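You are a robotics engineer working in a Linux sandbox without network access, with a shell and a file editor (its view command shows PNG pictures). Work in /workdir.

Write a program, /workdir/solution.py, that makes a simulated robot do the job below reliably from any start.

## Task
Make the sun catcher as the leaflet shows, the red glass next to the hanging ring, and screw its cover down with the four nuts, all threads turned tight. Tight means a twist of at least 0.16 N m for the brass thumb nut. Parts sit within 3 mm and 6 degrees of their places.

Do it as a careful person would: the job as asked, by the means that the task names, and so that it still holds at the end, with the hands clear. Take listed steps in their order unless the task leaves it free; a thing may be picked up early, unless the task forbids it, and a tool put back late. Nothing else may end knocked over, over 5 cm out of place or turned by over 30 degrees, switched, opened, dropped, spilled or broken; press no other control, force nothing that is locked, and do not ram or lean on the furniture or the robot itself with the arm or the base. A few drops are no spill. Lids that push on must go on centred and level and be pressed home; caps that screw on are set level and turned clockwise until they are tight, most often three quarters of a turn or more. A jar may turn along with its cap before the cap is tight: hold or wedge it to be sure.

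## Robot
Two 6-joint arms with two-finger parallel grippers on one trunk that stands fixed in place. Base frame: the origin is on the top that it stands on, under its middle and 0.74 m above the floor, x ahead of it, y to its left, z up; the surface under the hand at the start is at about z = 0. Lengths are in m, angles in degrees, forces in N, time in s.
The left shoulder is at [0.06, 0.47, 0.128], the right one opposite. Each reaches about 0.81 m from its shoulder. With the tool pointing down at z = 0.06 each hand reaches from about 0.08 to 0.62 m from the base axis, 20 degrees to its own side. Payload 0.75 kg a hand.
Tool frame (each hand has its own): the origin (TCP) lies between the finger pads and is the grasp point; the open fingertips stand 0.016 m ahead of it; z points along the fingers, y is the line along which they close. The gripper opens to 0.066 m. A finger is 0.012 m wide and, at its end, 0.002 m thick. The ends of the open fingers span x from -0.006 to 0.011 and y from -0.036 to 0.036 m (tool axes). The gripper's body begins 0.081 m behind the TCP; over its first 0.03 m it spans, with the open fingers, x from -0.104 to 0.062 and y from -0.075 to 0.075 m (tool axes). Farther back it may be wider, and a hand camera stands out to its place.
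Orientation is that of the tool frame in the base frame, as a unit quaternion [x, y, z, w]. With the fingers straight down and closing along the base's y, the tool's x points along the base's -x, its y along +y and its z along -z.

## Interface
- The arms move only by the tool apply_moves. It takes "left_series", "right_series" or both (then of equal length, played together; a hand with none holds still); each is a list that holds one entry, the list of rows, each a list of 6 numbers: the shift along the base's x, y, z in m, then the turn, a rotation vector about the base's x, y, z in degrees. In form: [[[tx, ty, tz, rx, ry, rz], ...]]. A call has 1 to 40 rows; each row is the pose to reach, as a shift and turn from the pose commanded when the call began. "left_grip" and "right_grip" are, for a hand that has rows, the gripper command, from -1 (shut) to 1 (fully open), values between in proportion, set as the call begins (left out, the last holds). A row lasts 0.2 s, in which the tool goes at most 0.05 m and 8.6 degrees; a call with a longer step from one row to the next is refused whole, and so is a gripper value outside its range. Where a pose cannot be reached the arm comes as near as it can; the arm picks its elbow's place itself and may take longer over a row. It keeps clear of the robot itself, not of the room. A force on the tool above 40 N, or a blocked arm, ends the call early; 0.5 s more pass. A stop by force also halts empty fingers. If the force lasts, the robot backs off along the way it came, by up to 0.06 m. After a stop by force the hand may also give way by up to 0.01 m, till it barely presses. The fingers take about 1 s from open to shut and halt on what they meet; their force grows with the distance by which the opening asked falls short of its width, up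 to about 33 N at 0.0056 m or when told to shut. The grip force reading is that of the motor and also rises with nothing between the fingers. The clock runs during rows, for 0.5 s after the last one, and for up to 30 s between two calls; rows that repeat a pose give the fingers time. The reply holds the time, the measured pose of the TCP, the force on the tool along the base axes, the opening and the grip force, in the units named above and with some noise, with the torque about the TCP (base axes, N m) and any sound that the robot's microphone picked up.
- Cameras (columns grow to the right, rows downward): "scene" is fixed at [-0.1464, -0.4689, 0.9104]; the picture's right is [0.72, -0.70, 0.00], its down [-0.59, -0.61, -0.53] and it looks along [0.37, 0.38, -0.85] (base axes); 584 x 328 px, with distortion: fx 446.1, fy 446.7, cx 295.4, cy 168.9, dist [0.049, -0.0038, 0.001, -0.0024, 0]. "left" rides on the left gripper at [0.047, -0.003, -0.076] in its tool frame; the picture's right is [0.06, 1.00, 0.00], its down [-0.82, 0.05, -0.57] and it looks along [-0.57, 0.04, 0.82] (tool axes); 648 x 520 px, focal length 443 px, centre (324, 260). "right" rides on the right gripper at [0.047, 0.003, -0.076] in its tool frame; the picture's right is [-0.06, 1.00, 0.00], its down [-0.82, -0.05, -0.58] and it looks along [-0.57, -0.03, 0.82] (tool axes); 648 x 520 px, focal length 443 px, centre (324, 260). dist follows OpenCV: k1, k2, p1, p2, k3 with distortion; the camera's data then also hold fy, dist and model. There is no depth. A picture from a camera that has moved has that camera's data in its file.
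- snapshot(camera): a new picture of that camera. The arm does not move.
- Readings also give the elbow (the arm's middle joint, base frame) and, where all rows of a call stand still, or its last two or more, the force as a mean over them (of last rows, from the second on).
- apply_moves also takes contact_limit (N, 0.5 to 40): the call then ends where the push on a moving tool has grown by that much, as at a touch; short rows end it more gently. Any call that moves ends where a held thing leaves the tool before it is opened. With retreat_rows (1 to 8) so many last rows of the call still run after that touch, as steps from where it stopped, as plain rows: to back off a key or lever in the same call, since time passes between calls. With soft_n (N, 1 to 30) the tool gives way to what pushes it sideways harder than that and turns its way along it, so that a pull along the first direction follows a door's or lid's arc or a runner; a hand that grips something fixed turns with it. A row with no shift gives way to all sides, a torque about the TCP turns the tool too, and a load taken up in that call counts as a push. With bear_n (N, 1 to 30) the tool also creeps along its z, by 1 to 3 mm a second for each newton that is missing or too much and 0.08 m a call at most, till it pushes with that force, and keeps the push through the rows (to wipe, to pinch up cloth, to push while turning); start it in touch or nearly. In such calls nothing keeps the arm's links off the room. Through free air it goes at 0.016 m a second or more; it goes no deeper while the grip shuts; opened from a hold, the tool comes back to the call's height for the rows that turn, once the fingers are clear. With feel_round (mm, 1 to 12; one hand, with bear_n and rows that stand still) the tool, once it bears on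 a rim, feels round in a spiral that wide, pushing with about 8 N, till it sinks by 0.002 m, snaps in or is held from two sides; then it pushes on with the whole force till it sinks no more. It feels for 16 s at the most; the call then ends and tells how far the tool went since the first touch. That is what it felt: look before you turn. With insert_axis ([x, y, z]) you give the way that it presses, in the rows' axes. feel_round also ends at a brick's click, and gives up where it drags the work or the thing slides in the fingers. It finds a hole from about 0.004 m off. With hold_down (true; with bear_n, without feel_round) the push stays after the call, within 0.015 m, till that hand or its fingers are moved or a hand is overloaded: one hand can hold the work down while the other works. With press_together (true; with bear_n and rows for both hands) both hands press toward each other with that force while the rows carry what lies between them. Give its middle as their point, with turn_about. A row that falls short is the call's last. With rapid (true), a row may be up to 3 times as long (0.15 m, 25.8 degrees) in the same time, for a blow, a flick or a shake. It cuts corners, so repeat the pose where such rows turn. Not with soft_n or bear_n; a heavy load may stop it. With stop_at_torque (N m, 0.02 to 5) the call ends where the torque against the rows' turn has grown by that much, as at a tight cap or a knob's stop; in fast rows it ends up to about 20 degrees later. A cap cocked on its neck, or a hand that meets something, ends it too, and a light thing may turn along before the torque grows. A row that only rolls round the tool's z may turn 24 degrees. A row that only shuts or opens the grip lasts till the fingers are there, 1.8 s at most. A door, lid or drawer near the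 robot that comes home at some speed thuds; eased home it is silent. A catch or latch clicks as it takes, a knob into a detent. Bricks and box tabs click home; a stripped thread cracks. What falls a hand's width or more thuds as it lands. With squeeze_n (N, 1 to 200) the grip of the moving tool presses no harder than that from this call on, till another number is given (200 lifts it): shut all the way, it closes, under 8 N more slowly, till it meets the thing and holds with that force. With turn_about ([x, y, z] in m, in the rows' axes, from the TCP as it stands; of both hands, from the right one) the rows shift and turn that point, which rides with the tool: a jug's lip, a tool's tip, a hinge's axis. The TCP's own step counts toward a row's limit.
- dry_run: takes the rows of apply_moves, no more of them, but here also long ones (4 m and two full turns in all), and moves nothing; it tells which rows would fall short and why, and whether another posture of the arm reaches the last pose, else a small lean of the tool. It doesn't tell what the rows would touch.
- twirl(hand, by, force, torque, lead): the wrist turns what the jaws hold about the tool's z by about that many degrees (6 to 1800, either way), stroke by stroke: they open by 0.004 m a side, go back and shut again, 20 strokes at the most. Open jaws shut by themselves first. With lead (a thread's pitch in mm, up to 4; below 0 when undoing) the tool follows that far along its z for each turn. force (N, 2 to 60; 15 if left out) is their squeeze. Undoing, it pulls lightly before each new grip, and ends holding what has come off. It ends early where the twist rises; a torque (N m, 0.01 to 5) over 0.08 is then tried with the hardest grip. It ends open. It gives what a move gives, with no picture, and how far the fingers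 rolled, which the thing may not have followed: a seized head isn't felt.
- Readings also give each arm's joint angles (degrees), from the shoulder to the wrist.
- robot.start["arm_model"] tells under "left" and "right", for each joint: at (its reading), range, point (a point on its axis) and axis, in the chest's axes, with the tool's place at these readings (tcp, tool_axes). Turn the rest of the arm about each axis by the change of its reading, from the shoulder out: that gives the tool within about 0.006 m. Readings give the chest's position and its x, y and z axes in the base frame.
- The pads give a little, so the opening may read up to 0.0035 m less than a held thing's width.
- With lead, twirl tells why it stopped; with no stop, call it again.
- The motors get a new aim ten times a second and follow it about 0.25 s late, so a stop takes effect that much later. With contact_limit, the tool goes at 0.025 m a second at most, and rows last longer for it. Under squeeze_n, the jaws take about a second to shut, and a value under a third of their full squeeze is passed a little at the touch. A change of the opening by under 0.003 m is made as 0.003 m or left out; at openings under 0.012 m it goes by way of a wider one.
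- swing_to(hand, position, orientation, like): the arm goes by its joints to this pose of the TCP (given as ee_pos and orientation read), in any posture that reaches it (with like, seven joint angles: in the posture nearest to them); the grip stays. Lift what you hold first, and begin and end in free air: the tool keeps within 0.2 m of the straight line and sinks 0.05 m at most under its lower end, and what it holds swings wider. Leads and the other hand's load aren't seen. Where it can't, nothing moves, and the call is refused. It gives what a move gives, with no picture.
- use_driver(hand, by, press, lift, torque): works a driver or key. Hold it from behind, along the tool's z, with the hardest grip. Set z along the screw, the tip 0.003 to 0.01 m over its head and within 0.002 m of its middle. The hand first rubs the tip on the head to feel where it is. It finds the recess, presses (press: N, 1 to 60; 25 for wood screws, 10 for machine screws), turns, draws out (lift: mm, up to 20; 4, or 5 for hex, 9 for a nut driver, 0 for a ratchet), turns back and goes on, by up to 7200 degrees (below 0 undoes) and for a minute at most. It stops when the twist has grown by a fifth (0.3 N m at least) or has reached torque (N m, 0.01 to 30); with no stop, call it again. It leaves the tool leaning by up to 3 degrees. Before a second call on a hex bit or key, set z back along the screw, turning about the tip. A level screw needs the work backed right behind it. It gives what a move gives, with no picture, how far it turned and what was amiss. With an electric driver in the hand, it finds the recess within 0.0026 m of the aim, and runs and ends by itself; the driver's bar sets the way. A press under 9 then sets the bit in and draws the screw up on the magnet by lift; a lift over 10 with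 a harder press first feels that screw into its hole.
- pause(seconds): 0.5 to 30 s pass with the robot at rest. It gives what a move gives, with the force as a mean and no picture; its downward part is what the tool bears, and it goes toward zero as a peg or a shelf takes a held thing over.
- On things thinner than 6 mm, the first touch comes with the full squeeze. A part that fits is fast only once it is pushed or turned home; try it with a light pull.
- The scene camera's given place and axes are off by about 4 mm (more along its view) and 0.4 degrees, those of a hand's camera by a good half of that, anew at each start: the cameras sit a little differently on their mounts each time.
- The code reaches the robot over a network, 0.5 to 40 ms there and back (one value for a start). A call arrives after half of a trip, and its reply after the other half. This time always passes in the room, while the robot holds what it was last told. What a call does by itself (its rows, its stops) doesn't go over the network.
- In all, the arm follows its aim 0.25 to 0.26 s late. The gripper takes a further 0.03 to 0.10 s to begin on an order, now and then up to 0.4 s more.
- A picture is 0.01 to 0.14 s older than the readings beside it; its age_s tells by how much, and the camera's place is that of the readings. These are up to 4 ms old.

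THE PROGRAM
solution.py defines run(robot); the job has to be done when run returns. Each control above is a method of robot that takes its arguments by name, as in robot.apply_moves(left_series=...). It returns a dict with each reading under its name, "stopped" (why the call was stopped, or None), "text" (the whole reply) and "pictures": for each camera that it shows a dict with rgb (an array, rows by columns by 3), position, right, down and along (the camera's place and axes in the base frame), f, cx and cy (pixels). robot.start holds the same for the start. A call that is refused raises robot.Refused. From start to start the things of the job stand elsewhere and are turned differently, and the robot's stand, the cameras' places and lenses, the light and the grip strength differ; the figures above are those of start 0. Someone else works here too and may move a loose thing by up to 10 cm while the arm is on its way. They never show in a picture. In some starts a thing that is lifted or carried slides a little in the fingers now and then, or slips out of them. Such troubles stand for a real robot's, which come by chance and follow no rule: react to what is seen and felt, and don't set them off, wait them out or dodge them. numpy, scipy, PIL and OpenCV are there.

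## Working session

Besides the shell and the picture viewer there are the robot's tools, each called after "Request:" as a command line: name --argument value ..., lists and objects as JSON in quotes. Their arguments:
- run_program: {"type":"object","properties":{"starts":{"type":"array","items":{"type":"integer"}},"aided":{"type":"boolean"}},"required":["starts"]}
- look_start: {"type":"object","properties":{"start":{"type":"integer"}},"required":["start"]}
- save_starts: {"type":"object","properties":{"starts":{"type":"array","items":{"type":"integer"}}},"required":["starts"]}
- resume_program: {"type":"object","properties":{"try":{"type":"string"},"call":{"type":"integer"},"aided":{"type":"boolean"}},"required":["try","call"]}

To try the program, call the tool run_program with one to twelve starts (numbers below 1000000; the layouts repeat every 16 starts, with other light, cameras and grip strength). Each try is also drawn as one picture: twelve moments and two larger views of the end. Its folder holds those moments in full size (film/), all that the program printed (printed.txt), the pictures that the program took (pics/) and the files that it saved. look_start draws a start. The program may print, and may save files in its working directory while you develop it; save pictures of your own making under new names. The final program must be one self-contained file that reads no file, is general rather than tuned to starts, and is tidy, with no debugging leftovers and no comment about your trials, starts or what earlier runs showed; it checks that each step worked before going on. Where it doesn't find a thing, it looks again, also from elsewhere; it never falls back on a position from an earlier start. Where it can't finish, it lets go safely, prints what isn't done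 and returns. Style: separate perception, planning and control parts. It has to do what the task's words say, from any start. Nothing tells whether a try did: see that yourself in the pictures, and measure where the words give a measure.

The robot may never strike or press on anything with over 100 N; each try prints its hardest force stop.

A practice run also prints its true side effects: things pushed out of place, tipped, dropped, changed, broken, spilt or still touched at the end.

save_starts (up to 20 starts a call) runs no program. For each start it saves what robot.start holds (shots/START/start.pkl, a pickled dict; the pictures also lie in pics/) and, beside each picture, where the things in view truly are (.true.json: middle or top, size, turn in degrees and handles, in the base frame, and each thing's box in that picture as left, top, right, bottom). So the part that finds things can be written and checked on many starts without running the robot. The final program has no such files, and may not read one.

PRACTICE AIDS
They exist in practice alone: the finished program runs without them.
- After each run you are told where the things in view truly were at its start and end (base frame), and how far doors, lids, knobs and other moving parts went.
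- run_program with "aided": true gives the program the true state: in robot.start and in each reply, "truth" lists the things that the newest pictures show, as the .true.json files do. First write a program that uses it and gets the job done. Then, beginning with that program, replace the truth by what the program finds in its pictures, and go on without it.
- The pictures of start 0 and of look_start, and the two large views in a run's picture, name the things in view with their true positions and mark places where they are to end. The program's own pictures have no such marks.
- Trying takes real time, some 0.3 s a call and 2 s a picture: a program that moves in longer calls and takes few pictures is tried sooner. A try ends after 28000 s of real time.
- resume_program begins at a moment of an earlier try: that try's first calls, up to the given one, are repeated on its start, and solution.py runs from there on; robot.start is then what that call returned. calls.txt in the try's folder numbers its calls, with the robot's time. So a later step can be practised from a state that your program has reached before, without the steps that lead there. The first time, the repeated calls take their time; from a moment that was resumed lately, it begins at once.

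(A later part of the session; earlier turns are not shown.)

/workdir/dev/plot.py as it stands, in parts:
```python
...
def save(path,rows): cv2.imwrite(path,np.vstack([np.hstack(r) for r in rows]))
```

```bash
cd /workdir && cat src/60_job.py
```

```text
# ======================================================================
# Control: the job, step by step
# ======================================================================

IN_HAND = np.r_[2 * MM, 3 * MM, 3 * MM, 5 * DEG, 4 * DEG, 3 * DEG]
TURN = 2 * np.pi
SNUG, TIGHT, AMPLY_TIGHT = 0.07, 0.16, 0.26  # twists in N m; much more would turn the whole frame
LOOSE_GAP = 0.3 * MM  # between a nut and the cover, till all four are on
NUT_OPENING = 2 * NUT_RADIUS + 20 * MM
STILL = np.r_[[2 * MM] * 3, [2 * DEG] * 3]

# The views that calibrate an arm: its turn from straight out, then the stance.
CALIBRATING = [(0, (0.12, 0.22, 0)), (0, (0.2, 0.1, -25)), (-70, (0.01, 0.1, 0)), (0, (0.0, 0.09, 0)),
               (0, (0.03, 0.15, 10)), (70, (0.01, 0.1, 0)), (130, (0.02, 0.12, 10))]


def shows_tight(twists):
    """Whether a run of twists has made a nut tight. Once the pads slip over its corners, the twist rises and falls."""
    over = np.flatnonzero(np.greater(twists, TIGHT))
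    return max(twists) > AMPLY_TIGHT or len(over) > 1 and len(twists) - over[0] > 5


def easy_steps(twists):
    """For how many of these steps a nut turned easily: till the twist was well over tight, or fell as the pads slipped."""
    peaks = np.maximum.accumulate(twists)
    firm = (peaks > 0.2) | (peaks > 0.13) & (peaks - twists > 0.06)
    return int(np.argmax(np.r_[firm, True]))


class Job:
    TRIES = 7

    def __init__(self, robot):
        self.robot = robot
        self.arms = [Arm(robot, "right"), Arm(robot, "left")]
        self.bench = Bench()
        self.planner = Planner(self.arms, self.bench)
        self.ready = False
        self.last_seen = None
        self.failed_grips = []
        self.gaps = {}
        self.tight = {}  # for each tight nut, its easy steps when it was last turned

    # ---- getting about and looking

    def park(self, arm):
        target = self.planner.parking(arm)
        if np.linalg.norm(arm.tool[:3, 3] - target[:3, 3]) > 0.04:
            arm.follow(self.planner.first_feasible(arm, [(None, [target])])[1])

    def give_way_to(self, arm):
        for other in self.arms:
            if other is not arm:
                self.park(other)

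    def look(self, arm):
        view = arm.look()
        if self.ready and arm.load is None:
            self.bench.notice(view)
        return view

    def look_at(self, arm, point, stances, unlike=(), facing=None):
        self.give_way_to(arm)
        arm.follow(self.planner.viewpoint(arm, point, stances, unlike, facing), opening=FULL_OPENING)
        return self.look(arm)

    def search(self, near):
        """Views of the table, from near outward, each with its arm and the point looked at."""
        for spot in [np.r_[near[:2], 0.0]] + self.planner.search_spots(near):
            arm = self.planner.arm_for(spot, empty=True)
            try:
                yield arm, spot, self.look_at(arm, spot, WIDE)
            except Trouble:
                continue

    def find_frame(self, near):
        """Find the frame anew, and how it is turned."""
        plate, offset = self.bench.top
        for arm, spot, view in self.search(near):
            fit = find_plate(plate, view, spot, FRAME_TOP + offset[2, 3], 0.14)
            views, evidence = [], np.zeros(8)
            while fit and fit.support > 0.7 and len(views) < 4:
                place = in_eighths(fit.place, views[-1][1]) if views else fit.place
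                views.append((view, place))
                evidence += self.bench.turn_evidence(view, place @ inverse(offset))
                if len(views) > 1 and np.diff(np.sort(evidence))[-1] > 0.35:
                    self.bench.frame = place @ inverse(offset) @ level_pose((0, 0, 0), evidence.argmax() * EIGHTH)
                    return
                try:
                    view = self.look_at(arm, place[:3, 3], NEAR + WIDE, [seen for seen, _ in views[1:]])
                except Trouble:
                    break
                fit = find_plate(plate, view, place[:3, 3], FRAME_TOP + offset[2, 3], 0.06)
        raise Trouble("the frame is nowhere to be seen")

    # ---- getting ready

    def calibrate(self, arm):
        """Fit the arm's calibration to views of the frame; return the frame and the views."""
        middle = self.bench.frame[:3, 3]
        out = np.arctan2(*(middle - arm.kin.shoulder)[1::-1])
        views, sightings = [], []
        for turn, stance in CALIBRATING:
            try:
                view = self.look_at(arm, middle, [stance], facing=out + turn * DEG * np.sign(arm.kin.shoulder[1]))
            except Trouble:
                continue
            fit = find_plate(FRAME, view, middle, FRAME_TOP, 0.06)
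            if fit and fit.support > 0.75:
                views.append(view)
                sightings.append((view.q, view.to_camera @ in_eighths(fit.place, self.bench.frame)))
        if len(views) < 4:
            raise Trouble(f"the {arm.side} camera saw the frame too seldom")
        frame = arm.model.fit(sightings)
        if frame is None:
            raise Trouble(f"the {arm.side} camera's views of the frame disagree")
        return frame, views

    def get_ready(self):
        """Find the frame, calibrate both arms on it, and look the table over."""
        for arm in self.arms:
            self.park(arm)
        self.find_frame(np.array([0.3, 0.0, 0.0]) if self.bench.frame is None else self.bench.frame[:3, 3])
        frames, views = zip(*(self.calibrate(arm) for arm in self.arms))
        frame = link([arm.model for arm in self.arms], frames)
        if frame is None:
            raise Trouble("the two cameras disagree on where the frame is")
        everything = sum(views, [])
        for view in everything:
            view.update()
        evidence = sum(ring_evidence(view, frame) for view in everything)
        self.bench.frame = frame @ level_pose((0, 0, 0), evidence.argmax() * EIGHTH)
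        self.bench.leaflet = locate_leaflet(everything)
        for arm, own in zip(self.arms[::-1], views[::-1]):
            self.bench.learn_table(own)
            for x, y in ((0.4, 0.24), (0.24, 0.26), (0.08, 0.25), (0.14, 0.06)):
                try:
                    everything.append(self.look_at(arm, np.array([x, y * np.sign(arm.kin.shoulder[1]), 0.0]), WIDE))
                except Trouble:
                    continue
        self.bench.leaflet = locate_leaflet(everything)
        for view in everything:
            self.bench.notice(view)
        self.ready = True
        return True

    # ---- finding and taking a part

    def examine(self, arm, kind, position):
        """The pose of the part that seems to lie at position, from close by; or None."""
        solid, views = SOLIDS[kind], []
        for _ in range(3):
            views.append(self.look_at(arm, position, CLOSE, views))
            blob = nearest_blob(views[-1], solid, position, 0.04)
            if blob is None and len(views) == 1:
                continue
            position = position if blob is None else blob.position
            if len(views) > 1:
                fit = find_solid(solid, views, position, 0.03)
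                if fit is None or fit.support < 0.45:
                    return None
                if credit(kind, views, fit) > (0.84 if len(views) == 2 else 0.7):
                    break
        else:
            return None
        if kind != "brass":
            return fit.place
        if fit.position[2] > COVER_TOP and not any(self.bench.track(view) for view in views):
            self.find_frame(fit.position)
        return attitude_of_nut(views, fit.place)

    def examine_cover(self, arm, position):
        """The pose of the cover, with its holes on the odd spokes and its x axis between the rails; or None."""
        views, places = [], []
        for stances in (WIDE, NEAR, NEAR, NEAR):
            views.append(self.look_at(arm, position, stances, views[1:]))
            fit = find_plate(COVER, views[-1], position, COVER_STORED_TOP, 0.08)
            if fit is None or fit.support < 0.7:
                return None
            places.append(in_eighths(fit.place, places[0]) if places else fit.place)
            position = fit.position
            holes = sum(map(hole_evidence, views, places))
            if len(views) > 1 and abs(holes) > 1.0:
                places = [place @ level_pose((0, 0, 0), EIGHTH * (holes < 0)) for place in places]
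                return places[-1] @ level_pose((0, 0, 0), 2 * EIGHTH * (sum(map(rail_evidence, views, places)) < 0))
        return None

    def best_lead(self, kind, near, tried):
        """The most promising lead. The frame's wood passes for brass or glass, so leads on it come last unless a part was lost."""
        leads = [lead for lead in self.bench.leads if lead.kind == kind and lead.position[0] > -0.03
                 and all(flat_distance(lead.position, old) > 0.025 for old in tried)
                 and min(self.planner.stretch(arm, lead.position) for arm in self.arms) < 0.62]
        return min(leads, default=None, key=lambda lead: flat_distance(lead.position, near) + 0.6 * lead.doubt
                   + (self.last_seen is None and self.bench.on_frame(lead.position)))

    def seek(self, slot):
        """Find a loose part for the slot; return the arm that should take it and its pose."""
        goal, tried = self.bench.position(slot), []
        near = goal if self.last_seen is None else self.last_seen
        searching = None
        while True:
            lead = self.best_lead(slot.kind, near, tried)
            if lead is None:
                searching = searching or self.search(tried[0] if tried else near)
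                if next(searching, None) is None:
                    raise Trouble("no such part is to be seen")
                continue
            tried.append(lead.position)
            arm = self.planner.arm_for(lead.position, goal)
            try:
                place = self.examine_cover(arm, lead.position) if slot == COVER_SLOT else self.examine(arm, slot.kind, lead.position)
            except Trouble:
                place = None
            self.bench.forget(slot.kind, lead.position)
            if place is None:
                continue
            seat = self.bench.seat_of(slot.kind, place)
            if seat is None:
                self.bench.add_lead(Lead(slot.kind, place[:3, 3], 0.0))
                return arm, place
            if seat not in self.bench.done:
                self.bench.done.append(seat)
                self.gaps.setdefault(seat, THREAD_LENGTH)
                raise Trouble(f"{seat} is there already")

    def take(self, arm, slot, lying):
        """Grip the part, lift it, and see how it sits in the fingers."""
        part, places = PARTS[slot.kind], [self.bench.frame @ place for place in slot.places]
        self.last_seen = lying[:3, 3]
        arm.grip(part.grips[0].width + part.spare)
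        grip, route = self.planner.grasp(arm, part, lying, places, self.failed_grips)
        arm.follow(route, opening=grip.width + part.spare)
        fit = refit(part.shape, [arm.look()], lying, STILL, around((3, 0, 0, 0, 0, 0), (0, 3, 0, 0, 0, 0)))
        if fit.support < 0.55:
            raise Trouble("the part is no longer where it was")
        self.failed_grips.append(grip)
        self.close_on(arm, fit.place @ grip.tool, grip.width, part.spare)
        self.failed_grips.pop()
        arm.load = Load(part, inverse(arm.tool) @ fit.place, fit.place)
        self.bench.forget(slot.kind, fit.position)
        arm.move(self.planner.raised(shifted(arm.tool, 0.02 * UP), arm.load), step=0.015, free=False)
        if slot != COVER_SLOT:
            self.check_load(arm, arm.look())

    @staticmethod
    def close_on(arm, target, width, spare):
        """Bring the open fingers to target and shut them on something of this width."""
        arm.settle(target @ pose((0, 0, -12 * MM)), np.array([1.5, 2.0, 2.5]) * MM, step=0.01)
        arm.settle(target, np.array([1.2, 2.0, 1.3]) * MM, tries=2, step=0.006, free=False)
        short = -apply(inverse(target), arm.tool[:3, 3])[2]
        if short > 4.5 * MM:
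            raise Trouble("the fingers do not get down beside the part")
        if short > 1.5 * MM:
            arm.move(target @ pose((0, 0, -short - 0.5 * MM)), free=False)
        arm.grip(0.0)
        if abs(arm.opening - width) > 6 * MM:
            arm.grip(width + spare)
            raise Trouble("the fingers did not close on the part's faces")

    def check_load(self, arm, view):
        """See how the load sits in the fingers now."""
        load = arm.load
        if not arm.holds:
            raise Trouble("the part has left the fingers")
        turns = [(0, 0, 0, 0, 0, 3)] if load.part.kind == "cover" else [(0, 0, 0, 9, 0, 0), (0, 0, 0, 0, 7, 0)]
        starts = around((3, 0, 0, 0, 0, 0), (0, 3, 0, 0, 0, 0), (0, 0, 3, 0, 0, 0), *turns)
        fit = refit(load.part.shape, [view], arm.tool @ load.held, IN_HAND, starts, arm.hulls(view))
        if fit.support < 0.55:
            raise Trouble("the part is not seen in the fingers as it should be")
        load.held = inverse(arm.tool) @ fit.place

    def set_down(self, arm, goal):
        """Put the load on bare table, as nearly upright as may be, where the arm that suits goal can take it."""
        load = arm.load
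        self.give_way_to(arm)
        for places in self.planner.resting_places(arm, goal):
            try:
                place, route = self.planner.placing(arm, places)
            except Trouble:
                continue
            arm.follow(route)
            arm.move(shifted(place, 6 * MM * UP) @ inverse(load.held), step=0.015, free=False)
            arm.press(rows=6, bear_n=2, insert_axis=[0, 0, -1])
            arm.let_go(load.part.spare)
            self.last_seen = place[:3, 3]
            self.bench.add_lead(Lead(load.part.kind, place[:3, 3], 0.0))
            return
        raise Trouble("there is no bare place to put the part down")

    # ---- bringing a part to its slot

    def observe(self, arm, watcher):
        """See through the watcher's camera where the load and the frame are; False if the frame is not there."""
        view = watcher.look()
        self.check_load(arm, view)
        return self.bench.track(view, [arm.load.corners(arm.tool)] + arm.hulls(view))

    def offset(self, arm, place):
        """The step from a place on the frame to the load."""
        return difference(arm.tool @ arm.load.held, self.bench.frame @ place)

    def hover(self, arm, place, height, **options):
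        arm.move(shifted(self.bench.frame @ place, height * UP) @ inverse(arm.load.held), **options)

    def bring(self, arm, slot, watcher):
        """Carry the load to above its slot; return its place in the frame's axes, or None if it cannot go in from this hold."""
        for _ in range(3):
            if not arm.load.fits:
                return None
            if watcher is arm:
                self.give_way_to(arm)
            elif not self.bench.track(watcher.look()):
                self.watch_frame(watcher)
            try:
                place, route = self.planner.placing(arm, [self.bench.frame @ place for place in slot.places])
            except Trouble:
                return None
            place = inverse(self.bench.frame) @ place
            arm.follow(route)
            if self.observe(arm, watcher):
                return place
            self.find_frame(self.bench.frame[:3, 3])
        raise Trouble("the frame does not stay in sight")

    def line_up(self, arm, watcher, place, height):
        """Hold the load this high above its place, as exactly as the arm allows."""
        size = np.linalg.norm(arm.load.part.shape.corners[:, :2], axis=1).max()
        for tolerance in np.array([0.8, 0.9, 1.0, 1.2, 1.4, 1.6]) * MM:
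            self.hover(arm, place, height, step=0.012)
            if not self.observe(arm, watcher):
                raise Trouble("the frame is no longer where it was")
            off = self.offset(arm, place)
            if np.hypot(np.linalg.norm(off[:2]), off[5] * size) < tolerance and off[2] < height + 4 * MM:
                return

    def enter(self, arm, watcher, place, rim):
        """Lower the load past the rim or the studs' tops, which it meets this high above its place."""
        for _ in range(3):
            self.line_up(arm, watcher, place, rim + 3 * MM)
            self.hover(arm, place, rim - 5 * MM, step=0.004, free=False)
            if self.offset(arm, place)[2] > rim - 2.5 * MM:
                arm.press(bear_n=6, feel_round=4, insert_axis=[0, 0, -1])
            off = self.offset(arm, place)
            if off[2] < rim - 2.5 * MM and np.linalg.norm(off[:2]) < 4.5 * MM:
                return
            arm.rise(22 * MM)
        raise Trouble("it does not go in")

    def confirm(self, slot, arm=None):
        """Whether the slot's part is seen in its place, if need be from other sides. arm is one that is there."""
        views, noes = [], 0
        while noes < 3 and len(views) < 5:
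            position = self.bench.position(slot)
            if views or arm is None:
                arm = arm or self.planner.arm_for(position)
                views.append(self.look_at(arm, position, NEAR if slot == COVER_SLOT else CLOSE, views))
            else:
                views.append(arm.look())
            if self.bench.track(views[-1]):
                verdict = self.bench.sits(views[-1], slot)
                if verdict:
                    return True
                noes += verdict is not None
            elif len(views) == 2:
                self.find_frame(self.bench.frame[:3, 3])
        self.bench.done.remove(slot)
        self.last_seen = self.bench.position(slot)
        self.bench.add_lead(Lead(slot.kind, self.last_seen, 0.0))
        return False

    def fetch(self, slot):
        """Bring a part to above the slot, by way of the table if it needs righting, another grip or the other hand."""
        for _ in range(6):
            arm, lying = self.seek(slot)
            self.take(arm, slot, lying)
            place = self.bring(arm, slot, arm)
            if place is not None:
                return arm, place
            self.set_down(arm, self.bench.position(slot))
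        raise Trouble("neither hand reaches its place")

    def seat_glass(self, slot):
        arm, place = self.fetch(slot)
        self.enter(arm, arm, place, FRAME_TOP - POCKET_FLOOR)
        arm.sink(self.offset(arm, place)[2])
        arm.let_go()
        return arm

    def watch_frame(self, watcher):
        """Point a camera at the frame from beside it."""
        for _ in range(2):
            if self.bench.track(self.look_at(watcher, self.bench.frame[:3, 3], ASIDE)):
                return
            self.find_frame(self.bench.frame[:3, 3])
        raise Trouble("the frame does not stay in sight")

    def lay_cover(self, slot):
        """The cover hides the frame from the hand that holds it, so the other hand watches."""
        arm, lying = self.seek(slot)
        watcher = next(other for other in self.arms if other is not arm)
        self.watch_frame(watcher)
        self.take(arm, slot, lying)
        place = self.bring(arm, slot, watcher)
        if place is None:
            raise Trouble("the hand does not reach the frame with it")
        self.enter(arm, watcher, place, STUD_TOP - POCKET_FLOOR - GLASS_HEIGHT)
        arm.sink(self.offset(arm, place)[2] - 3 * MM)
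        arm.let_go(12 * MM)
        return arm

    def start_nut(self, slot):
        """Slide a nut down its stud and give it the first turn."""
        arm, place = self.fetch(slot)
        self.enter(arm, arm, place, NUT_HEIGHT)
        seen = fit_nut(arm.look(), arm.tool @ arm.load.held).place
        if tilt_of(seen) > COCKED:
            arm.load.held = inverse(arm.tool) @ seen
            raise Trouble("the nut is cocked on its stud")
        arm.sink(self.offset(arm, place)[2] - THREAD_LENGTH + 1 * MM)
        start = arm.wrist
        arm.roll(self.planner.spare_roll(arm), 8 * DEG, 1.5 * MM, stop_at_torque=SNUG)
        self.gaps[slot] = THREAD_LENGTH - (arm.wrist - start) / TURN * THREAD_PITCH
        self.leave_nut(arm, 35 * MM)
        return arm

    def put(self, slot):
        """Put the slot's part in, unless it is there already; True if it is then seen in its place."""
        arm = None
        if slot not in self.bench.done:
            arm = {"cover": self.lay_cover, "brass": self.start_nut}.get(slot.kind, self.seat_glass)(slot)
            self.bench.done.append(slot)
        return self.confirm(slot, arm)

    def check_glass(self):
        """Look all the glass over once more before it is covered."""
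        arm = self.planner.arm_for(self.bench.frame[:3, 3])
        doubtful, views = list(GLASS_SLOTS), []
        while doubtful and len(views) < 2:
            views.append(self.look_at(arm, self.bench.frame[:3, 3], NEAR, views))
            if self.bench.track(views[-1]):
                doubtful = [slot for slot in doubtful if not self.bench.sits(views[-1], slot)]
        for slot in doubtful:
            self.persist(self.put, slot)
        return True

    # ---- turning the nuts

    def go_to_nut(self, slot, span):
        """Bring a hand above the nut; return the arm and the wrist angles between which it can turn there."""
        seat = self.bench.position(slot)
        there = [arm for arm in self.arms if flat_distance(arm.tool[:3, 3], seat) < 0.015]
        first = there[0] if there else self.planner.arm_for(seat)
        for arm in sorted(self.arms, key=lambda arm: arm is not first):
            self.give_way_to(arm)
            try:
                (low, high), route = self.planner.sweep(arm, seat, span)
            except Trouble:
                continue
            if not (arm in there and low - 10 * DEG < arm.wrist < high + 10 * DEG):
                arm.follow(route, opening=NUT_OPENING)
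            return arm, low, high
        raise Trouble("neither hand finds a way round the nut")

    def sight_nut(self, arm, slot):
        view = arm.look()
        self.bench.track(view)
        nut = self.bench.nut_on_stud(view, slot)
        if nut is None:
            self.find_frame(self.bench.frame[:3, 3])
            self.persist(self.put, slot)
            raise Trouble("the nut was not where it was expected")
        return nut

    def grip_nut(self, arm, slot, pad):
        """Come down round the nut and grip it, with it at pad along the tool's x; return its gap as seen."""
        nut = self.sight_nut(arm, slot)
        seat = self.bench.position(slot)
        target = self.planner.astride(np.r_[nut[:2], seat[2]], arm.tool) @ pose((-pad, 0, 0))
        if flat_distance(arm.tool[:3, 3], target[:3, 3]) > 6 * MM:
            arm.settle(shifted(target, 0.02 * UP), np.array([2.0, 2.0, 3.0]) * MM, step=0.01)
        arm.settle(target, np.array([0.8, 0.8, 1.3]) * MM, tries=3, step=0.006)
        arm.grip(0.0)
        if abs(arm.opening - 2 * NUT_RADIUS) > 4 * MM:
            arm.grip(NUT_OPENING)
            raise Trouble("the fingers did not close on the nut")
        return nut[2] - seat[2]

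    @staticmethod
    def leave_nut(arm, height=28 * MM):
        arm.let_go(NUT_OPENING - arm.opening, height)

    def stroke(self, arm, slot, start, by):
        """Turn the nut from this wrist angle on; return its gap as seen before, and whether it came to bear."""
        arm.wind(start)
        gap = self.grip_nut(arm, slot, 1 * MM)
        start = arm.wrist
        bears = arm.roll(by, 10 * DEG, by / TURN * THREAD_PITCH, stop_at_torque=SNUG)
        self.gaps[slot] -= (arm.wrist - start) / TURN * THREAD_PITCH
        self.leave_nut(arm)
        return gap, bears

    def run_down(self, slot):
        """Spin the nut down to just above the cover, which one nut alone would lever up.

        The count of turns tells the gap; the camera only shows when the nut has fallen far behind that count.
        """
        arm, low, high = self.go_to_nut(slot, TURN)
        lags, stops = [0.0], 0
        for _ in range(int(10 * TURN / (high - low))):
            expected = self.gaps[slot]
            rest = (expected - LOOSE_GAP) / THREAD_PITCH * TURN
            if rest < 45 * DEG or stops > 1:
                return True
            gap, bears = self.stroke(arm, slot, low, min(rest, high - low))
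            stops = stops + 1 if bears else 0
            lags.append(gap - expected)
            if min(lags[-2:]) > 3.5 * MM:
                self.gaps[slot] += min(lags[-2:]) - 1.5 * MM
                lags.append(0.0)
        raise Trouble("the nut does not go down its thread")

    def tighten(self, slot):
        """Turn the nut with the hardest grip until the twist shows that it is tight."""
        self.tight.pop(slot, None)
        arm, low, high = self.go_to_nut(slot, 195 * DEG)
        twists = []
        for _ in range(6):
            arm.wind(low)
            arm.feel_friction()
            self.grip_nut(arm, slot, PAD_MIDDLE)
            for twist in arm.twists(high):
                twists.append(twist)
                if shows_tight(twists):
                    self.tight[slot] = easy_steps(twists)
                    break
            self.leave_nut(arm)
            if slot in self.tight:
                return True
        raise Trouble(f"the twist stays under {max(twists, default=0.0):.2f} N m")

    def tighten_all(self):
        """Go over the nuts crosswise, and again until none has been eased by tightening the others."""
        for rounds in range(1, 8):
            for slot in NUT_SLOTS:
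                self.persist(self.tighten, slot)
            if rounds >= 3 and max(self.tight.values()) < 3:
                break

    # ---- keeping at it

    def recover(self):
        """After trouble: bring the fingers clear, put down what they hold and look for what they lost."""
        for arm in self.arms:
            lost = arm.load is not None and not arm.holds
            if lost:
                self.last_seen = (arm.tool @ arm.load.held)[:3, 3] * [1, 1, 0]
                self.bench.add_lead(Lead(arm.load.part.kind, self.last_seen + 0.012 * UP, 0.7))
                arm.load = None
            if arm.load is None and arm.squeeze > 10:
                arm.grip(arm.opening + 8 * MM)
            if self.planner.raised(arm.tool, arm.load)[2, 3] > arm.tool[2, 3] + 0.01:
                arm.rise(0.045)
            if lost:
                self.look_at(arm, self.last_seen, NEAR + WIDE)
        for arm in self.arms:
            if arm.load:
                self.set_down(arm, self.bench.frame[:3, 3])

    def persist(self, step, *slot):
        """Try a step until it reports success."""
        name = step.__name__.replace("_", " ") + "".join(f" {each}" for each in slot)
        self.last_seen, self.failed_grips = None, []
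        for _ in range(self.TRIES):
            try:
                if any(arm.load for arm in self.arms):
                    self.recover()
                if step(*slot):
                    return
                print(f"{name}: it is not seen in its place")
            except SETBACKS as trouble:
                print(f"{name}: {trouble}")
                with contextlib.suppress(*SETBACKS):
                    self.recover()
        raise GivingUp(name)

    def carry_out(self):
        self.persist(self.get_ready)
        for slot in GLASS_SLOTS:
            self.persist(self.put, slot)
        self.persist(self.check_glass)
        self.persist(self.put, COVER_SLOT)
        for slot in NUT_SLOTS:
            self.persist(self.put, slot)
            self.persist(self.run_down, slot)
        self.tighten_all()

    def stand_clear(self):
        """Leave nothing in the fingers, and both hands away from the work."""
        with contextlib.suppress(*SETBACKS):
            self.recover()
        for arm in self.arms:
            with contextlib.suppress(*SETBACKS):
                if arm.load:
                    arm.press(rows=30, bear_n=2, insert_axis=[0, 0, -1])
                    arm.let_go()
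                self.park(arm)

    def report(self):
        missing = [f"{slot} is not in place" for slot in [*GLASS_SLOTS, COVER_SLOT, *NUT_SLOTS] if slot not in self.bench.done]
        loose = [f"{slot} is not tight" for slot in NUT_SLOTS if slot in self.bench.done and slot not in self.tight]
        print("Not done: " + "; ".join(missing + loose) if missing or loose else "The sun catcher is assembled and its nuts are tight.")


def run(robot):
    job = Job(robot)
    try:
        job.carry_out()
    except GivingUp as step:
        print(f"Giving up at this step: {step}")
    finally:
        job.stand_clear()
        job.report()
```

```bash
cd /workdir && ls runs/030_start208/pics | wc -l && ls runs/030_start208/pics | tail -30 && ls runs/030_start208/film && awk '$2>960 && $2<1060' runs/030_start208/calls.txt | head -120
```

```text
646
953_left.json
953_left.png
956_left.json
956_left.png
959_left.json
959_left.png
962_left.json
962_left.png
968_right.json
968_right.png
971_right.json
971_right.png
974_right.json
974_right.png
977_right.json
977_right.png
980_right.json
980_right.png
983_right.json
983_right.png
987_right.json
987_right.png
990_right.json
990_right.png
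993_right.json
993_right.png
996_right.json
996_right.png
999_right.json
999_right.png
00_0s.png
01_53s.png
02_94s.png
03_155s.png
04_259s.png
05_406s.png
06_565s.png
07_808s.png
08_1006s.png
09_1243s.png
10_1456s.png
11_1722s.png
679 960.3 s apply_moves
680 961.1 s apply_moves
681 962.4 s apply_moves
682 970.3 s apply_moves
683 971.6 s apply_moves
684 972.9 s apply_moves
685 973.7 s swing_to
686 976.6 s apply_moves
687 976.6 s snapshot
688 978.1 s apply_moves
689 978.9 s apply_moves
690 980.2 s apply_moves
691 987.3 s apply_moves
692 988.6 s apply_moves
693 989.9 s apply_moves
694 990.7 s swing_to
695 993.8 s apply_moves
696 993.8 s snapshot
697 995.5 s apply_moves
698 996.8 s apply_moves
699 1005.9 s apply_moves
700 1007.9 s apply_moves
701 1009.2 s apply_moves
702 1010.0 s swing_to
703 1013.1 s apply_moves
704 1013.1 s snapshot
705 1014.4 s apply_moves
706 1015.1 s apply_moves
707 1016.5 s apply_moves
708 1025.6 s apply_moves
709 1026.7 s apply_moves
710 1028.0 s apply_moves
711 1028.8 s swing_to
712 1031.9 s apply_moves
713 1031.9 s snapshot
714 1033.4 s apply_moves
715 1034.7 s apply_moves
716 1044.4 s apply_moves
717 1045.7 s apply_moves
718 1047.1 s apply_moves
719 1047.8 s swing_to
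720 1050.9 s apply_moves
721 1050.9 s snapshot
722 1052.6 s apply_moves
723 1053.9 s apply_moves
```

```bash
cd /workdir && cat src/40_planning.py
```

```text
# ======================================================================
# Planning: where to look from, how to grip and which way to go
# ======================================================================

SAFE_HEIGHT = 50 * MM  # fingers and their load cross the table above this
EASY_REACH = 0.57  # from a shoulder to its wrist, seen from above
WANTED_ROOM, LEAST_ROOM = 25 * MM, 6 * MM

# Stances of a hand that looks at a point: how far behind it, how high, and its pitch.
WIDE = [(0.09, 0.22, 0), (0.18, 0.17, -18), (0.0, 0.21, 18)]
NEAR = [(0.03, 0.15, 0), (0.1, 0.13, -18)]
CLOSE = [(0.015, 0.09, 0), (0.05, 0.085, -22), (-0.015, 0.09, 22), (0.08, 0.075, -40)]
ASIDE = [(0.2, 0.11, -28), (0.22, 0.14, -22)]


def hand_points():
    """Points on the outside of the gripper's body and wrist, in the tool frame."""
    points = [circle(0.04, 8, z) for z in (-0.17, -0.24)]
    for (low, high), half, z in itertools.product([(-0.104, 0.075)], [0.028], (-0.081, -0.12)):
        points += [np.linspace((low, y, z), (high, y, z), 8) for y in (-half, 0.0, half)]
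    for y, z in itertools.product((-0.075, 0.075), (-0.081, -0.11)):
        points.append(np.linspace((-0.04, y, z), (0.04, y, z), 5))
    return np.concatenate(points)


HAND = hand_points()
FINGERS = np.concatenate([finger_corners(0.045, side) for side in (-1, 1)])


@dataclass(frozen=True)
class Grip:
    """A pose of the tool in a part's axes, the width between the fingers, and what speaks against it."""

    tool: np.ndarray
    width: float
    cost: float


@dataclass(frozen=True)
class Part:
    """A kind of part as the hands see it.

    The fingers open by spare more than a grip is wide. The part goes into its slot only from
    a hand that leans by less than lean against it.
    """

    kind: str
    shape: object
    spare: float
    lean: float
    grips: list


@dataclass
class Load:
    """A part in the fingers, its pose in the tool frame, and where it lay."""

    part: Part
    held: np.ndarray
    origin: np.ndarray = None

    def corners(self, tool):
        return apply(tool @ self.held, self.part.shape.corners)

    @property
    def fits(self):
        """Whether the part can go into its slot as it is held; a wedge has to be held by its parallel faces."""
        square = self.part.kind not in WEDGES or abs(self.held[1, 0]) > 0.9
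        return square and -self.held[2, 2] > np.cos(self.part.lean)


def grips_at(point, turns, width, pad=PAD_MIDDLE, pitches=(0, 10, -10, 20, -20, 30, -30), beyond=0.0):
    """Grips with the fingertips this far beyond point, and the place pad along the tool's x on it."""
    return [Grip(hand_pose(point, turn, pitch * DEG) @ pose((-pad, 0, beyond - FINGER_TIP)), width, abs(pitch) / 10)
            for turn, pitch in itertools.product(turns, pitches)]


def corner_grips(tips):
    """Grips on a slanting face of a wedge and on the corner across from it, for where there is little room."""
    outer = SOLIDS["red"].corners[1:3] * [1, 1, 0]
    grips = []
    for sign, (corner, opposite) in ((1, outer), (-1, outer[::-1])):
        across = heading(sign * (EIGHTH / 2 + np.pi / 2))
        width = (opposite - corner) @ across
        grips += grips_at(tips + corner + across * width / 2, sign * EIGHTH / 2 + np.array([0, np.pi]), width)
    return grips


def make_parts():
    """The parts and their grips. The steeply pitched ones are for a part that has fallen over."""
    square, eighths, twelfths = np.array([0.5, -0.5]) * np.pi, np.arange(8) * EIGHTH, np.arange(12) * 30 * DEG
    tips, middle, fallen = (GLASS_HEIGHT / 2 - 8 * MM) * UP, np.zeros(3), (-62, 54, -74, 66, -86, 78)
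    wedge, sun, nut = WEDGE_OUTER - WEDGE_INNER, 2 * SUN_APOTHEM, 2 * NUT_RADIUS
    wedge_grips = grips_at(tips, square, wedge) + corner_grips(tips) + grips_at(middle, square, wedge, pitches=fallen, beyond=-MM)
    sun_grips = grips_at(tips, eighths, sun) + grips_at(middle, eighths, sun, pitches=fallen, beyond=4 * MM)
    nut_grips = (grips_at((NUT_HEIGHT / 2 - 9 * MM) * UP, twelfths, nut, pad=0.0)
                 + grips_at(middle, twelfths, nut, pitches=(*fallen, -92, 86, -146, 138), beyond=2 * MM))
    hub_grips = [grip for angle in eighths[[0, 3, 4, 7]] + EIGHTH / 2
                 for grip in grips_at(heading(angle) * 27.5 * MM - 9 * MM * UP, square + angle, 18 * MM, pitches=[0])]
    parts = [Part(colour, SOLIDS[colour], 11 * MM, 23 * DEG, wedge_grips) for colour in WEDGES]
    parts += [Part("amber", SOLIDS["amber"], 11 * MM, 23 * DEG, sun_grips), Part("brass", SOLIDS["brass"], 11 * MM, 6 * DEG, nut_grips),
              Part("cover", COVER, 16 * MM, 23 * DEG, hub_grips)]
    return {part.kind: part for part in parts}


PARTS = make_parts()


def crowding(room):
    return max(0.0, 1 - room / WANTED_ROOM) * 6


class Planner:
    """Chooses poses and routes that the arms reach and that keep the hands off everything."""

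    def __init__(self, arms, bench):
        self.arms, self.bench = arms, bench
        self.posts = [((0.0, 0.0), 0.05, 0.08), ((0.0, 0.0), 0.035, 2.0)]
        for arm in arms:
            self.posts += [(arm.kin.shoulder[:2], 0.09, 0.08), (arm.kin.shoulder[:2], 0.06, 0.19)]

    # ---- room and reach

    def distance(self, points):
        """How near the points come to the mast, the arms' bases and the leaflet."""
        gaps = [np.maximum(np.linalg.norm(points[:, :2] - middle, axis=1) - radius, points[:, 2] - top)
                for middle, radius, top in self.posts]
        if self.bench.leaflet is not None:
            x, y, z = apply(inverse(self.bench.leaflet), points).T
            lean = np.arctan2(LEAFLET_DEPTH / 2, LEAFLET_HEIGHT)
            face = (np.abs(x - LEAFLET_DEPTH / 2) - LEAFLET_DEPTH / 2) * np.cos(lean) + z * np.sin(lean)
            gaps.append(np.maximum(face, np.abs(y) - LEAFLET_WIDTH / 2 - 0.01))
        return np.min(gaps, axis=0)

    @property
    def clutter(self):
        """The height of what may still lie about on the table."""
        return 0.015 if COVER_SLOT in self.bench.done else 0.03

    def room(self, tool, load=None):
        body, rest = apply(tool, HAND), [apply(tool, FINGERS)] + ([load.corners(tool)] if load else [])
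        floor = self.clutter
        if self.bench.frame is not None:
            floor = np.where(np.linalg.norm(body[:, :2] - self.bench.frame[:2, 3], axis=1) < RING_CIRCLE, STUD_TOP, floor)
        return min(self.distance(np.concatenate([body] + rest)).min(), (body[:, 2] - floor).min())

    @staticmethod
    def stretch(arm, point):
        return flat_distance(arm.kin.shoulder, point)

    def arm_for(self, position, goal=None, empty=False):
        """The arm that gets at position; of two that do, the one nearer to goal."""
        goal = position if goal is None else goal
        arms = [arm for arm in self.arms if not (empty and arm.load)]
        return min(arms, key=lambda arm: (max(self.stretch(arm, position), EASY_REACH), self.stretch(arm, goal)))

    @staticmethod
    def raised(tool, load=None):
        lowest = min(apply(tool, FINGERS)[:, 2].min(), load.corners(tool)[:, 2].min() if load else np.inf)
        return shifted(tool, max(0.0, SAFE_HEIGHT - lowest) * UP)

    @staticmethod
    def parking(arm):
        side = np.sign(arm.kin.shoulder[1])
        return hand_pose(arm.kin.shoulder * [1, 1, 0] + [0.24, -0.13 * side, 0.08 if arm.load else 0.17], -side * 35 * DEG)

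    # ---- routes

    @staticmethod
    def postures(arm, tools, margin):
        result, q = [], arm.q
        for tool in tools:
            q = arm.model.posture(tool, q, margin)
            if q is None:
                return None
            result.append(q)
        return result

    def route(self, arm, target, margin):
        """Postures that lead up, across and down to target, or None."""
        load = arm.load
        first, last = self.raised(arm.tool, load), self.raised(target, load)
        ends = self.postures(arm, [last, target], margin)
        if ends is None:
            return None
        ends = (self.postures(arm, [first], 0.0) or [arm.q]) + ends
        side, height = np.sign(arm.kin.shoulder[1]), max(first[2, 3], last[2, 3], 0.09)
        ways = [[]]
        for x, y in ((0.27, 0.2), (0.27, 0.1), (0.3, 0.3)):
            hub = arm.model.posture(hand_pose((x, y * side, height), -side * 50 * DEG), arm.q)
            if hub is not None:
                arrive, leave = (np.r_[hub[:5], end[5]] for end in ends[:2])
                ways += [[(arrive + leave) / 2], [arrive, leave]]
        wanted = min(WANTED_ROOM, self.room(first, load), self.room(last, load)) - 4 * MM
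        best, most = None, -np.inf
        for way in ways:
            stops = [ends[0], *way, ends[1]]
            room = min(self.room(arm.model.tool(arm.kin.between(a, b, share)), load)
                       for a, b in itertools.pairwise(stops) for share in np.linspace(0, 1, 14))
            if room > most:
                best, most = stops, room
            if room >= wanted:
                break
        if most < min(wanted, LEAST_ROOM):
            return None
        stops = [arm.q] + best + [ends[2]]
        return [b for a, b in itertools.pairwise(stops) if np.abs(b - a).max() > 0.2 * DEG] or [ends[2]]

    def first_feasible(self, arm, options, margin=1.0):
        """Of (choice, tool poses) options, the first choice that the arm can carry out, and the route to it."""
        trials = 0
        for choice, tools in options:
            onward = self.postures(arm, tools, margin)
            route = self.route(arm, tools[0], margin) if onward else None
            if route:
                if arm.can_follow(route + onward[1:]):
                    return choice, route
                trials += 1
                if trials > 80:
                    break
        raise Trouble(f"the {arm.side} hand finds no way there")

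    # ---- looking

    def viewpoint(self, arm, point, stances, unlike=(), facing=None):
        """The route to a pose that shows point, from another side than the views in unlike."""
        out = np.arctan2(*(point - arm.kin.shoulder)[1::-1])
        facing = out if facing is None else facing
        options = []
        for (rank, (back, height, pitch)), yaw in itertools.product(enumerate(stances), facing + np.arange(18) * 20 * DEG):
            tool = hand_pose(np.r_[point[:2], height] - back * heading(yaw), yaw, pitch * DEG)
            room = self.room(tool, arm.load)
            alike = sum(max(0.0, 1 - abs(wrap(yaw - np.arctan2(*-view.tool[1::-1, 0]))) / (60 * DEG)) for view in unlike)
            if room > LEAST_ROOM + 5 * MM and self.stretch(arm, apply(tool, -0.2 * UP)) > 0.13:
                options.append((abs(wrap(yaw - facing)) + 1.5 * rank + 5 * alike + crowding(room - 0.01), tool))
        options.sort(key=lambda option: option[0])
        return self.first_feasible(arm, ((None, [tool]) for _, tool in options))[1]

    def search_spots(self, near):
        """Points that between them show all of the table within reach, the nearest first."""
        spots = [np.array([x, y, 0.0]) for x in (0.03, 0.22, 0.41) for y in np.arange(-3, 4) * 0.17]
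        spots = [spot for spot in spots if self.distance(spot[None])[0] > 0.02]
        return sorted(spots, key=lambda spot: flat_distance(spot, near))

    # ---- gripping and placing

    def placings(self, arm, load, places, reach=EASY_REACH):
        """(cost, place) for the places to which the arm can easily bring its load, the best first."""
        result = []
        for place in places:
            tool = place @ inverse(load.held)
            wrist = apply(tool, -0.2 * UP)
            room, stretch = self.room(tool, load), self.stretch(arm, wrist)
            if room > LEAST_ROOM and stretch < reach:
                twist = abs(wrap(np.arctan2(*-tool[1::-1, 0]) - np.arctan2(*(wrist - arm.kin.shoulder)[1::-1])))
                if twist < 160 * DEG:
                    result.append((crowding(room) + twist / 3 + 10 * max(0.0, stretch - 0.5), place))
        return sorted(result, key=lambda placing: placing[0])

    def grasp(self, arm, part, lying, places, failed):
        """A grip on the part where it lies, and the route: if possible one that serves to place it, and unlike the failed ones."""
        options = []
        for grip in part.grips:
            tool, load = lying @ grip.tool, Load(part, inverse(grip.tool))
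            before = tool @ pose((0, 0, -16 * MM))
            room = min(self.room(tool), self.room(before))
            if room > LEAST_ROOM and abs(tool[2, 1]) < np.sin(32 * DEG):
                placings = self.placings(arm, load, places) if load.fits else []
                alike = sum(np.linalg.norm(difference(grip.tool, other.tool)[3:]) < 25 * DEG for other in failed)
                cost = grip.cost + crowding(room) + 8 * tool[2, 1] ** 2 + abs(difference(tool, arm.tool)[5]) / 5 + 5 * alike
                inward = shifted(tool, 2 * MM * unit((arm.kin.shoulder - tool[:3, 3]) * [1, 1, 0]))
                options.append((cost + (placings[0][0] if placings else 8), grip, [before, tool, inward]))
        options.sort(key=lambda option: option[0])
        return self.first_feasible(arm, (option[1:] for option in options))

    def placing(self, arm, places):
        """The best of the places for the arm's load and the route to above it."""
        options = []
        for _, place in self.placings(arm, arm.load, places, EASY_REACH + 0.012):
            tool = place @ inverse(arm.load.held)
            options.append((place, [self.raised(tool, arm.load), tool]))
        return self.first_feasible(arm, options)

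    def resting_attitude(self, load):
        """The load's pose on the table at the origin, as nearly upright as the hand can lean."""
        places = []
        for pitch in np.radians(np.arange(-42, 35, 2)):
            attitude = pose(turn=(hand_pose(UP, 0.0, pitch) @ load.held)[:3, :3])
            place = shifted(attitude, -apply(attitude, load.part.shape.corners)[:, 2].min() * UP)
            if apply(place @ inverse(load.held), HAND)[:, 2].min() > self.clutter + LEAST_ROOM + MM:
                places.append(place)
        return min(places, key=tilt_of)

    def resting_places(self, arm, goal):
        """Poses on bare table for the arm's load, from which the arm that suits goal can take it."""
        attitude, taker = self.resting_attitude(arm.load), self.arm_for(goal)
        radius = np.linalg.norm(arm.load.part.shape.corners[:, :2], axis=1).max() + 12 * MM
        spots, bare = self.bench.bare_spots()
        others = [(self.bench.frame[:3, 3], PLATE_RADIUS)] + [(lead.position, 0.025) for lead in self.bench.leads]
        for middle, size in others:
            bare = np.minimum(bare, np.linalg.norm(spots[:, :2] - middle[:2], axis=1) - size)
        room = self.distance(spots + 0.1 * UP)
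        own, taken = (np.linalg.norm(spots[:, :2] - each.kin.shoulder[:2], axis=1) for each in (arm, taker))
        cost = (40 * np.maximum(0, radius + 0.015 - bare) + 30 * np.maximum(0, 0.12 - room) + 10 * (taken > EASY_REACH - 0.005)
                + 20 * np.maximum(0, np.maximum(own, taken) - 0.53) + np.linalg.norm(spots - goal, axis=1))
        fit = np.flatnonzero((bare > radius) & (room > 0.07) & (own < EASY_REACH - 0.005) & (own > 0.2))
        for i in fit[np.argsort(cost[fit])][:12]:
            yield [level_pose(spots[i], k * 30 * DEG) @ attitude for k in range(12)]
        yield [arm.load.origin]

    # ---- turning a nut

    @staticmethod
    def astride(middle, tool):
        """The upright pose, facing as tool does, with the fingertips beside a nut whose middle is there."""
        return hand_pose(middle + (FINGER_TIP - 2 * MM) * UP, np.arctan2(*-tool[1::-1, 0]))

    def sweep(self, arm, middle, span):
        """Two wrist angles, up to span apart, between which the hand can turn above a nut, and the route to there."""
        tool = self.astride(middle, arm.tool)
        angles = np.radians(np.arange(-165, 166, 15))
        postures = (arm.model.posture(tool @ pose(turn=turn * UP), arm.q, 0.3) for turn in (0.0, np.pi))
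        q = next((q for q in postures if q is not None), None)
        if q is None:
            raise Trouble(f"the {arm.side} hand does not reach the stud")
        tools = [arm.model.tool(arm.kin.rolled(q, angle)) for angle in angles]
        rooms = np.array([self.room(tool) for tool in tools])
        options = []
        for first, last in itertools.combinations(range(len(angles)), 2):
            turn, room = angles[last] - angles[first], rooms[first:last + 1].min()
            if (last - first) % 3 == 1 and 50 * DEG < turn < span + DEG and room > LEAST_ROOM:
                rank = (turn < 90 * DEG, room < 2 * LEAST_ROOM, first - last, abs(angles[first] - arm.wrist))
                options.append((rank, angles[[first, last]], [self.raised(tools[first])] + tools[first:last:3] + [tools[last]]))
        options.sort(key=lambda option: option[0])
        return self.first_feasible(arm, (option[1:] for option in options), 0.3)

    def spare_roll(self, arm):
        """How far the wrist can turn clockwise from where it is, half a turn at most."""
        for turn in np.radians(np.arange(10, 181, 10)):
            q = arm.kin.rolled(arm.q, arm.wrist + turn)
            if not arm.kin.allowed(q) or self.room(arm.model.tool(q)) < WANTED_ROOM:
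                break
        return turn - 10 * DEG
```

```bash
cd /workdir && awk '$2>1060 && $2<1330' runs/030_start208/calls.txt | tr '\n' ';' | cut -c1-7000; ls runs/030_start208/pics/*.png | sed 's/.*\///' | sort -n | awk -F_ '$1>740' | tr '\n' ' '
```

```text
724 1062.2 s apply_moves;725 1064.2 s apply_moves;726 1065.5 s apply_moves;727 1066.3 s swing_to;728 1069.4 s apply_moves;729 1069.4 s snapshot;730 1070.6 s apply_moves;731 1071.3 s apply_moves;732 1072.3 s apply_moves;733 1073.6 s apply_moves;734 1083.9 s apply_moves;735 1085.2 s apply_moves;736 1086.6 s apply_moves;737 1087.3 s swing_to;738 1090.2 s apply_moves;739 1090.2 s snapshot;740 1091.7 s apply_moves;741 1092.4 s apply_moves;742 1093.1 s apply_moves;743 1094.4 s apply_moves;744 1104.8 s apply_moves;745 1105.9 s apply_moves;746 1107.2 s apply_moves;747 1108.0 s swing_to;748 1111.1 s apply_moves;749 1111.1 s snapshot;750 1112.7 s apply_moves;751 1114.0 s apply_moves;752 1117.4 s apply_moves;753 1119.5 s apply_moves;754 1120.8 s apply_moves;755 1120.9 s dry_run;756 1121.6 s swing_to;757 1125.4 s apply_moves;758 1125.4 s snapshot;759 1125.5 s dry_run;760 1128.6 s apply_moves;761 1128.6 s snapshot;762 1128.8 s dry_run;763 1131.9 s apply_moves;764 1131.9 s snapshot;765 1132.0 s dry_run;766 1137.2 s apply_moves;767 1137.2 s snapshot;768 1138.7 s apply_moves;769 1138.8 s dry_run;770 1144.5 s apply_moves;771 1144.5 s snapshot;772 1145.5 s apply_moves;773 1146.8 s apply_moves;774 1147.9 s apply_moves;775 1148.8 s apply_moves;776 1150.1 s apply_moves;777 1151.9 s apply_moves;778 1151.9 s snapshot;779 1152.0 s dry_run;780 1154.6 s apply_moves;781 1155.7 s apply_moves;782 1155.8 s dry_run;783 1156.5 s swing_to;784 1159.0 s apply_moves;785 1159.0 s snapshot;786 1159.1 s dry_run;787 1160.9 s apply_moves;788 1160.9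 s snapshot;789 1161.0 s dry_run;790 1164.2 s apply_moves;791 1164.2 s snapshot;792 1164.4 s dry_run;793 1168.3 s apply_moves;794 1168.3 s snapshot;795 1168.4 s dry_run;796 1171.6 s apply_moves;797 1171.6 s snapshot;798 1172.0 s dry_run;799 1174.9 s apply_moves;800 1174.9 s snapshot;801 1175.0 s dry_run;802 1177.2 s apply_moves;803 1177.2 s snapshot;804 1177.3 s dry_run;805 1180.4 s apply_moves;806 1180.4 s snapshot;807 1180.5 s dry_run;808 1184.3 s apply_moves;809 1184.3 s snapshot;810 1184.4 s dry_run;811 1187.1 s apply_moves;812 1187.1 s snapshot;813 1187.2 s dry_run;814 1190.2 s apply_moves;815 1190.2 s snapshot;816 1190.3 s dry_run;817 1192.6 s apply_moves;818 1192.6 s snapshot;819 1192.7 s dry_run;820 1196.5 s apply_moves;821 1196.5 s snapshot;822 1196.6 s dry_run;823 1199.5 s apply_moves;824 1199.5 s snapshot;825 1199.6 s dry_run;826 1203.8 s apply_moves;827 1203.8 s snapshot;828 1203.9 s dry_run;829 1210.2 s apply_moves;830 1210.2 s snapshot;831 1210.3 s dry_run;832 1214.9 s apply_moves;833 1214.9 s snapshot;834 1215.0 s dry_run;835 1217.9 s apply_moves;836 1218.0 s snapshot;837 1218.0 s dry_run;838 1220.6 s apply_moves;839 1220.6 s dry_run;840 1223.0 s apply_moves;841 1223.0 s snapshot;842 1223.1 s dry_run;843 1225.4 s apply_moves;844 1225.4 s snapshot;845 1225.5 s dry_run;846 1229.2 s apply_moves;847 1229.2 s snapshot;848 1229.4 s dry_run;849 1233.5 s apply_moves;850 1233.5 s snapshot;851 1233.6 s dry_run;852 1236.3 s apply_moves;853 1236.3 s snapshot;854 1236.4 s dry_run;855 1242.6 s apply_moves;856 1242.6 s snapshot;857 1242.7 s dry_run;858 1248.9 s apply_moves;859 1252.6 s apply_moves;860 1252.6 s snapshot;861 1252.7 s dry_run;862 1256.1 s apply_moves;863 1256.1 s snapshot;864 1256.2 s dry_run;865 1258.7 s apply_moves;866 1258.8 s dry_run;867 1260.7 s apply_moves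;868 1260.7 s snapshot;869 1260.8 s dry_run;870 1263.9 s apply_moves;871 1263.9 s snapshot;872 1264.0 s dry_run;873 1267.2 s apply_moves;874 1267.2 s snapshot;875 1267.3 s dry_run;876 1269.8 s apply_moves;877 1269.8 s snapshot;878 1269.9 s dry_run;879 1272.7 s apply_moves;880 1272.7 s snapshot;881 1272.8 s dry_run;882 1275.5 s apply_moves;883 1275.5 s snapshot;884 1275.6 s dry_run;885 1277.9 s apply_moves;886 1278.0 s snapshot;887 1278.0 s dry_run;888 1283.2 s apply_moves;889 1283.2 s snapshot;890 1283.3 s dry_run;891 1287.8 s apply_moves;892 1287.8 s snapshot;893 1288.0 s dry_run;894 1293.6 s apply_moves;895 1293.6 s snapshot;896 1293.7 s dry_run;897 1298.0 s apply_moves;898 1298.0 s snapshot;899 1298.1 s dry_run;900 1301.1 s apply_moves;901 1301.1 s snapshot;902 1301.2 s dry_run;903 1303.5 s apply_moves;904 1303.5 s snapshot;905 1303.6 s dry_run;906 1307.0 s apply_moves;907 1307.0 s dry_run;908 1309.3 s apply_moves;909 1309.3 s snapshot;910 1309.5 s dry_run;911 1311.8 s apply_moves;912 1311.8 s snapshot;913 1311.9 s dry_run;914 1315.6 s apply_moves;915 1315.7 s snapshot;916 1315.8 s dry_run;917 1319.9 s apply_moves;918 1319.9 s snapshot;919 1320.0 s dry_run;920 1322.8 s apply_moves;921 1322.8 s snapshot;922 1322.9 s dry_run;923 1329.0 s apply_moves;924 1329.0 s snapshot;925 1329.1 s dry_run;
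749_left.png 758_left.png 767_left.png 775_left.png 784_left.png 794_left.png 804_left.png 814_left.png 817_left.png 820_left.png 823_left.png 827_left.png 834_left.png 841_left.png 844_left.png 847_left.png 850_left.png 853_left.png 856_left.png 859_left.png 863_left.png 866_left.png 869_left.png 872_left.png 875_left.png 878_left.png 881_left.png 884_left.png 887_left.png 890_left.png 893_left.png 898_right.png 901_right.png 904_right.png 907_right.png 910_right.png 914_right.png 918_right.png 921_right.png 926_left.png 929_left.png 932_left.png 935_left.png 938_left.png 941_left.png 944_left.png 947_left.png 950_left.png 953_left.png 956_left.png 959_left.png 962_left.png 968_right.png 971_right.png 974_right.png 977_right.png 980_right.png 983_right.png 987_right.png 990_right.png 993_right.png 996_right.png 999_right.png 1002_right.png 1007_left.png 1010_left.png 1013_left.png 1016_left.png 1019_left.png 1022_left.png 1025_left.png 1029_left.png 1032_left.png 1035_left.png 1038_left.png 1041_left.png 1044_left.png 1049_right.png 1052_right.png 1055_right.png 1058_right.png 1061_right.png 1064_right.png 1068_right.png 1071_right.png 1074_right.png 1077_right.png 1080_right.png 1084_right.png 1087_right.png 1092_left.png 1095_left.png 1098_left.png 1101_left.png 1104_left.png 1107_left.png 1110_left.png 1113_left.png 1116_left.png 1119_left.png 1122_left.png 1125_left.png 1128_left.png 1133_right.png 1136_right.png 1139_right.png 1142_right.png 1145_right.png 1148_right.png 1153_right.png 1156_right.png 1161_left.png 1164_left.png 1167_left.png 1170_left.png 1173_left.png 1176_left.png 1179_left.png 1182_left.png 1185_left.png 1188_left.png 1191_left.png 1194_left.png 1197_left.png 1202_right.png 1205_right.png 1208_right.png 1211_right.png 1214_right.png 1218_right.png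 1222_right.png 1225_right.png 1230_left.png 1233_left.png 1236_left.png 1239_left.png 1242_left.png 1245_left.png 1248_left.png 1251_left.png 1254_left.png 1257_left.png 1260_left.png 1263_left.png 1266_left.png 1271_right.png 1274_right.png 1277_right.png 1280_right.png 1283_right.png 1287_right.png 1291_right.png 1294_right.png 
```

```bash
cd /workdir && python -c "
from PIL import Image, ImageDraw
import json
names=['827_left','834_left','841_left','844_left','847_left','850_left']
ims=[Image.open(f'runs/030_start208/pics/{n}.png').convert('RGB') for n in names]
W,H=ims[0].size
o=Image.new('RGB',(W*3,H*2))
for i,(n,im) in enumerate(zip(names,ims)):
    ImageDraw.Draw(im).text((5,5),n,fill=(255,0,0))
    o.paste(im,((i%3)*W,(i//3)*H))
    j=json.load(open(f'runs/030_start208/pics/{n}.json'))
    print(n,[round(v,3) for v in j['position']],[round(v,2) for v in j['along']])
o.save('/tmp/m208a.png')
"
```

```text
827_left [0.166, 0.412, 0.115] [0.06, -0.45, -0.89]
834_left [0.161, 0.411, 0.152] [0.07, -0.46, -0.88]
841_left [0.223, 0.276, 0.225] [0.41, -0.43, -0.8]
844_left [0.234, 0.265, 0.164] [0.41, -0.43, -0.8]
847_left [0.215, 0.203, 0.165] [0.57, 0.12, -0.82]
850_left [0.143, 0.14, 0.164] [0.19, -0.57, -0.8]
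```

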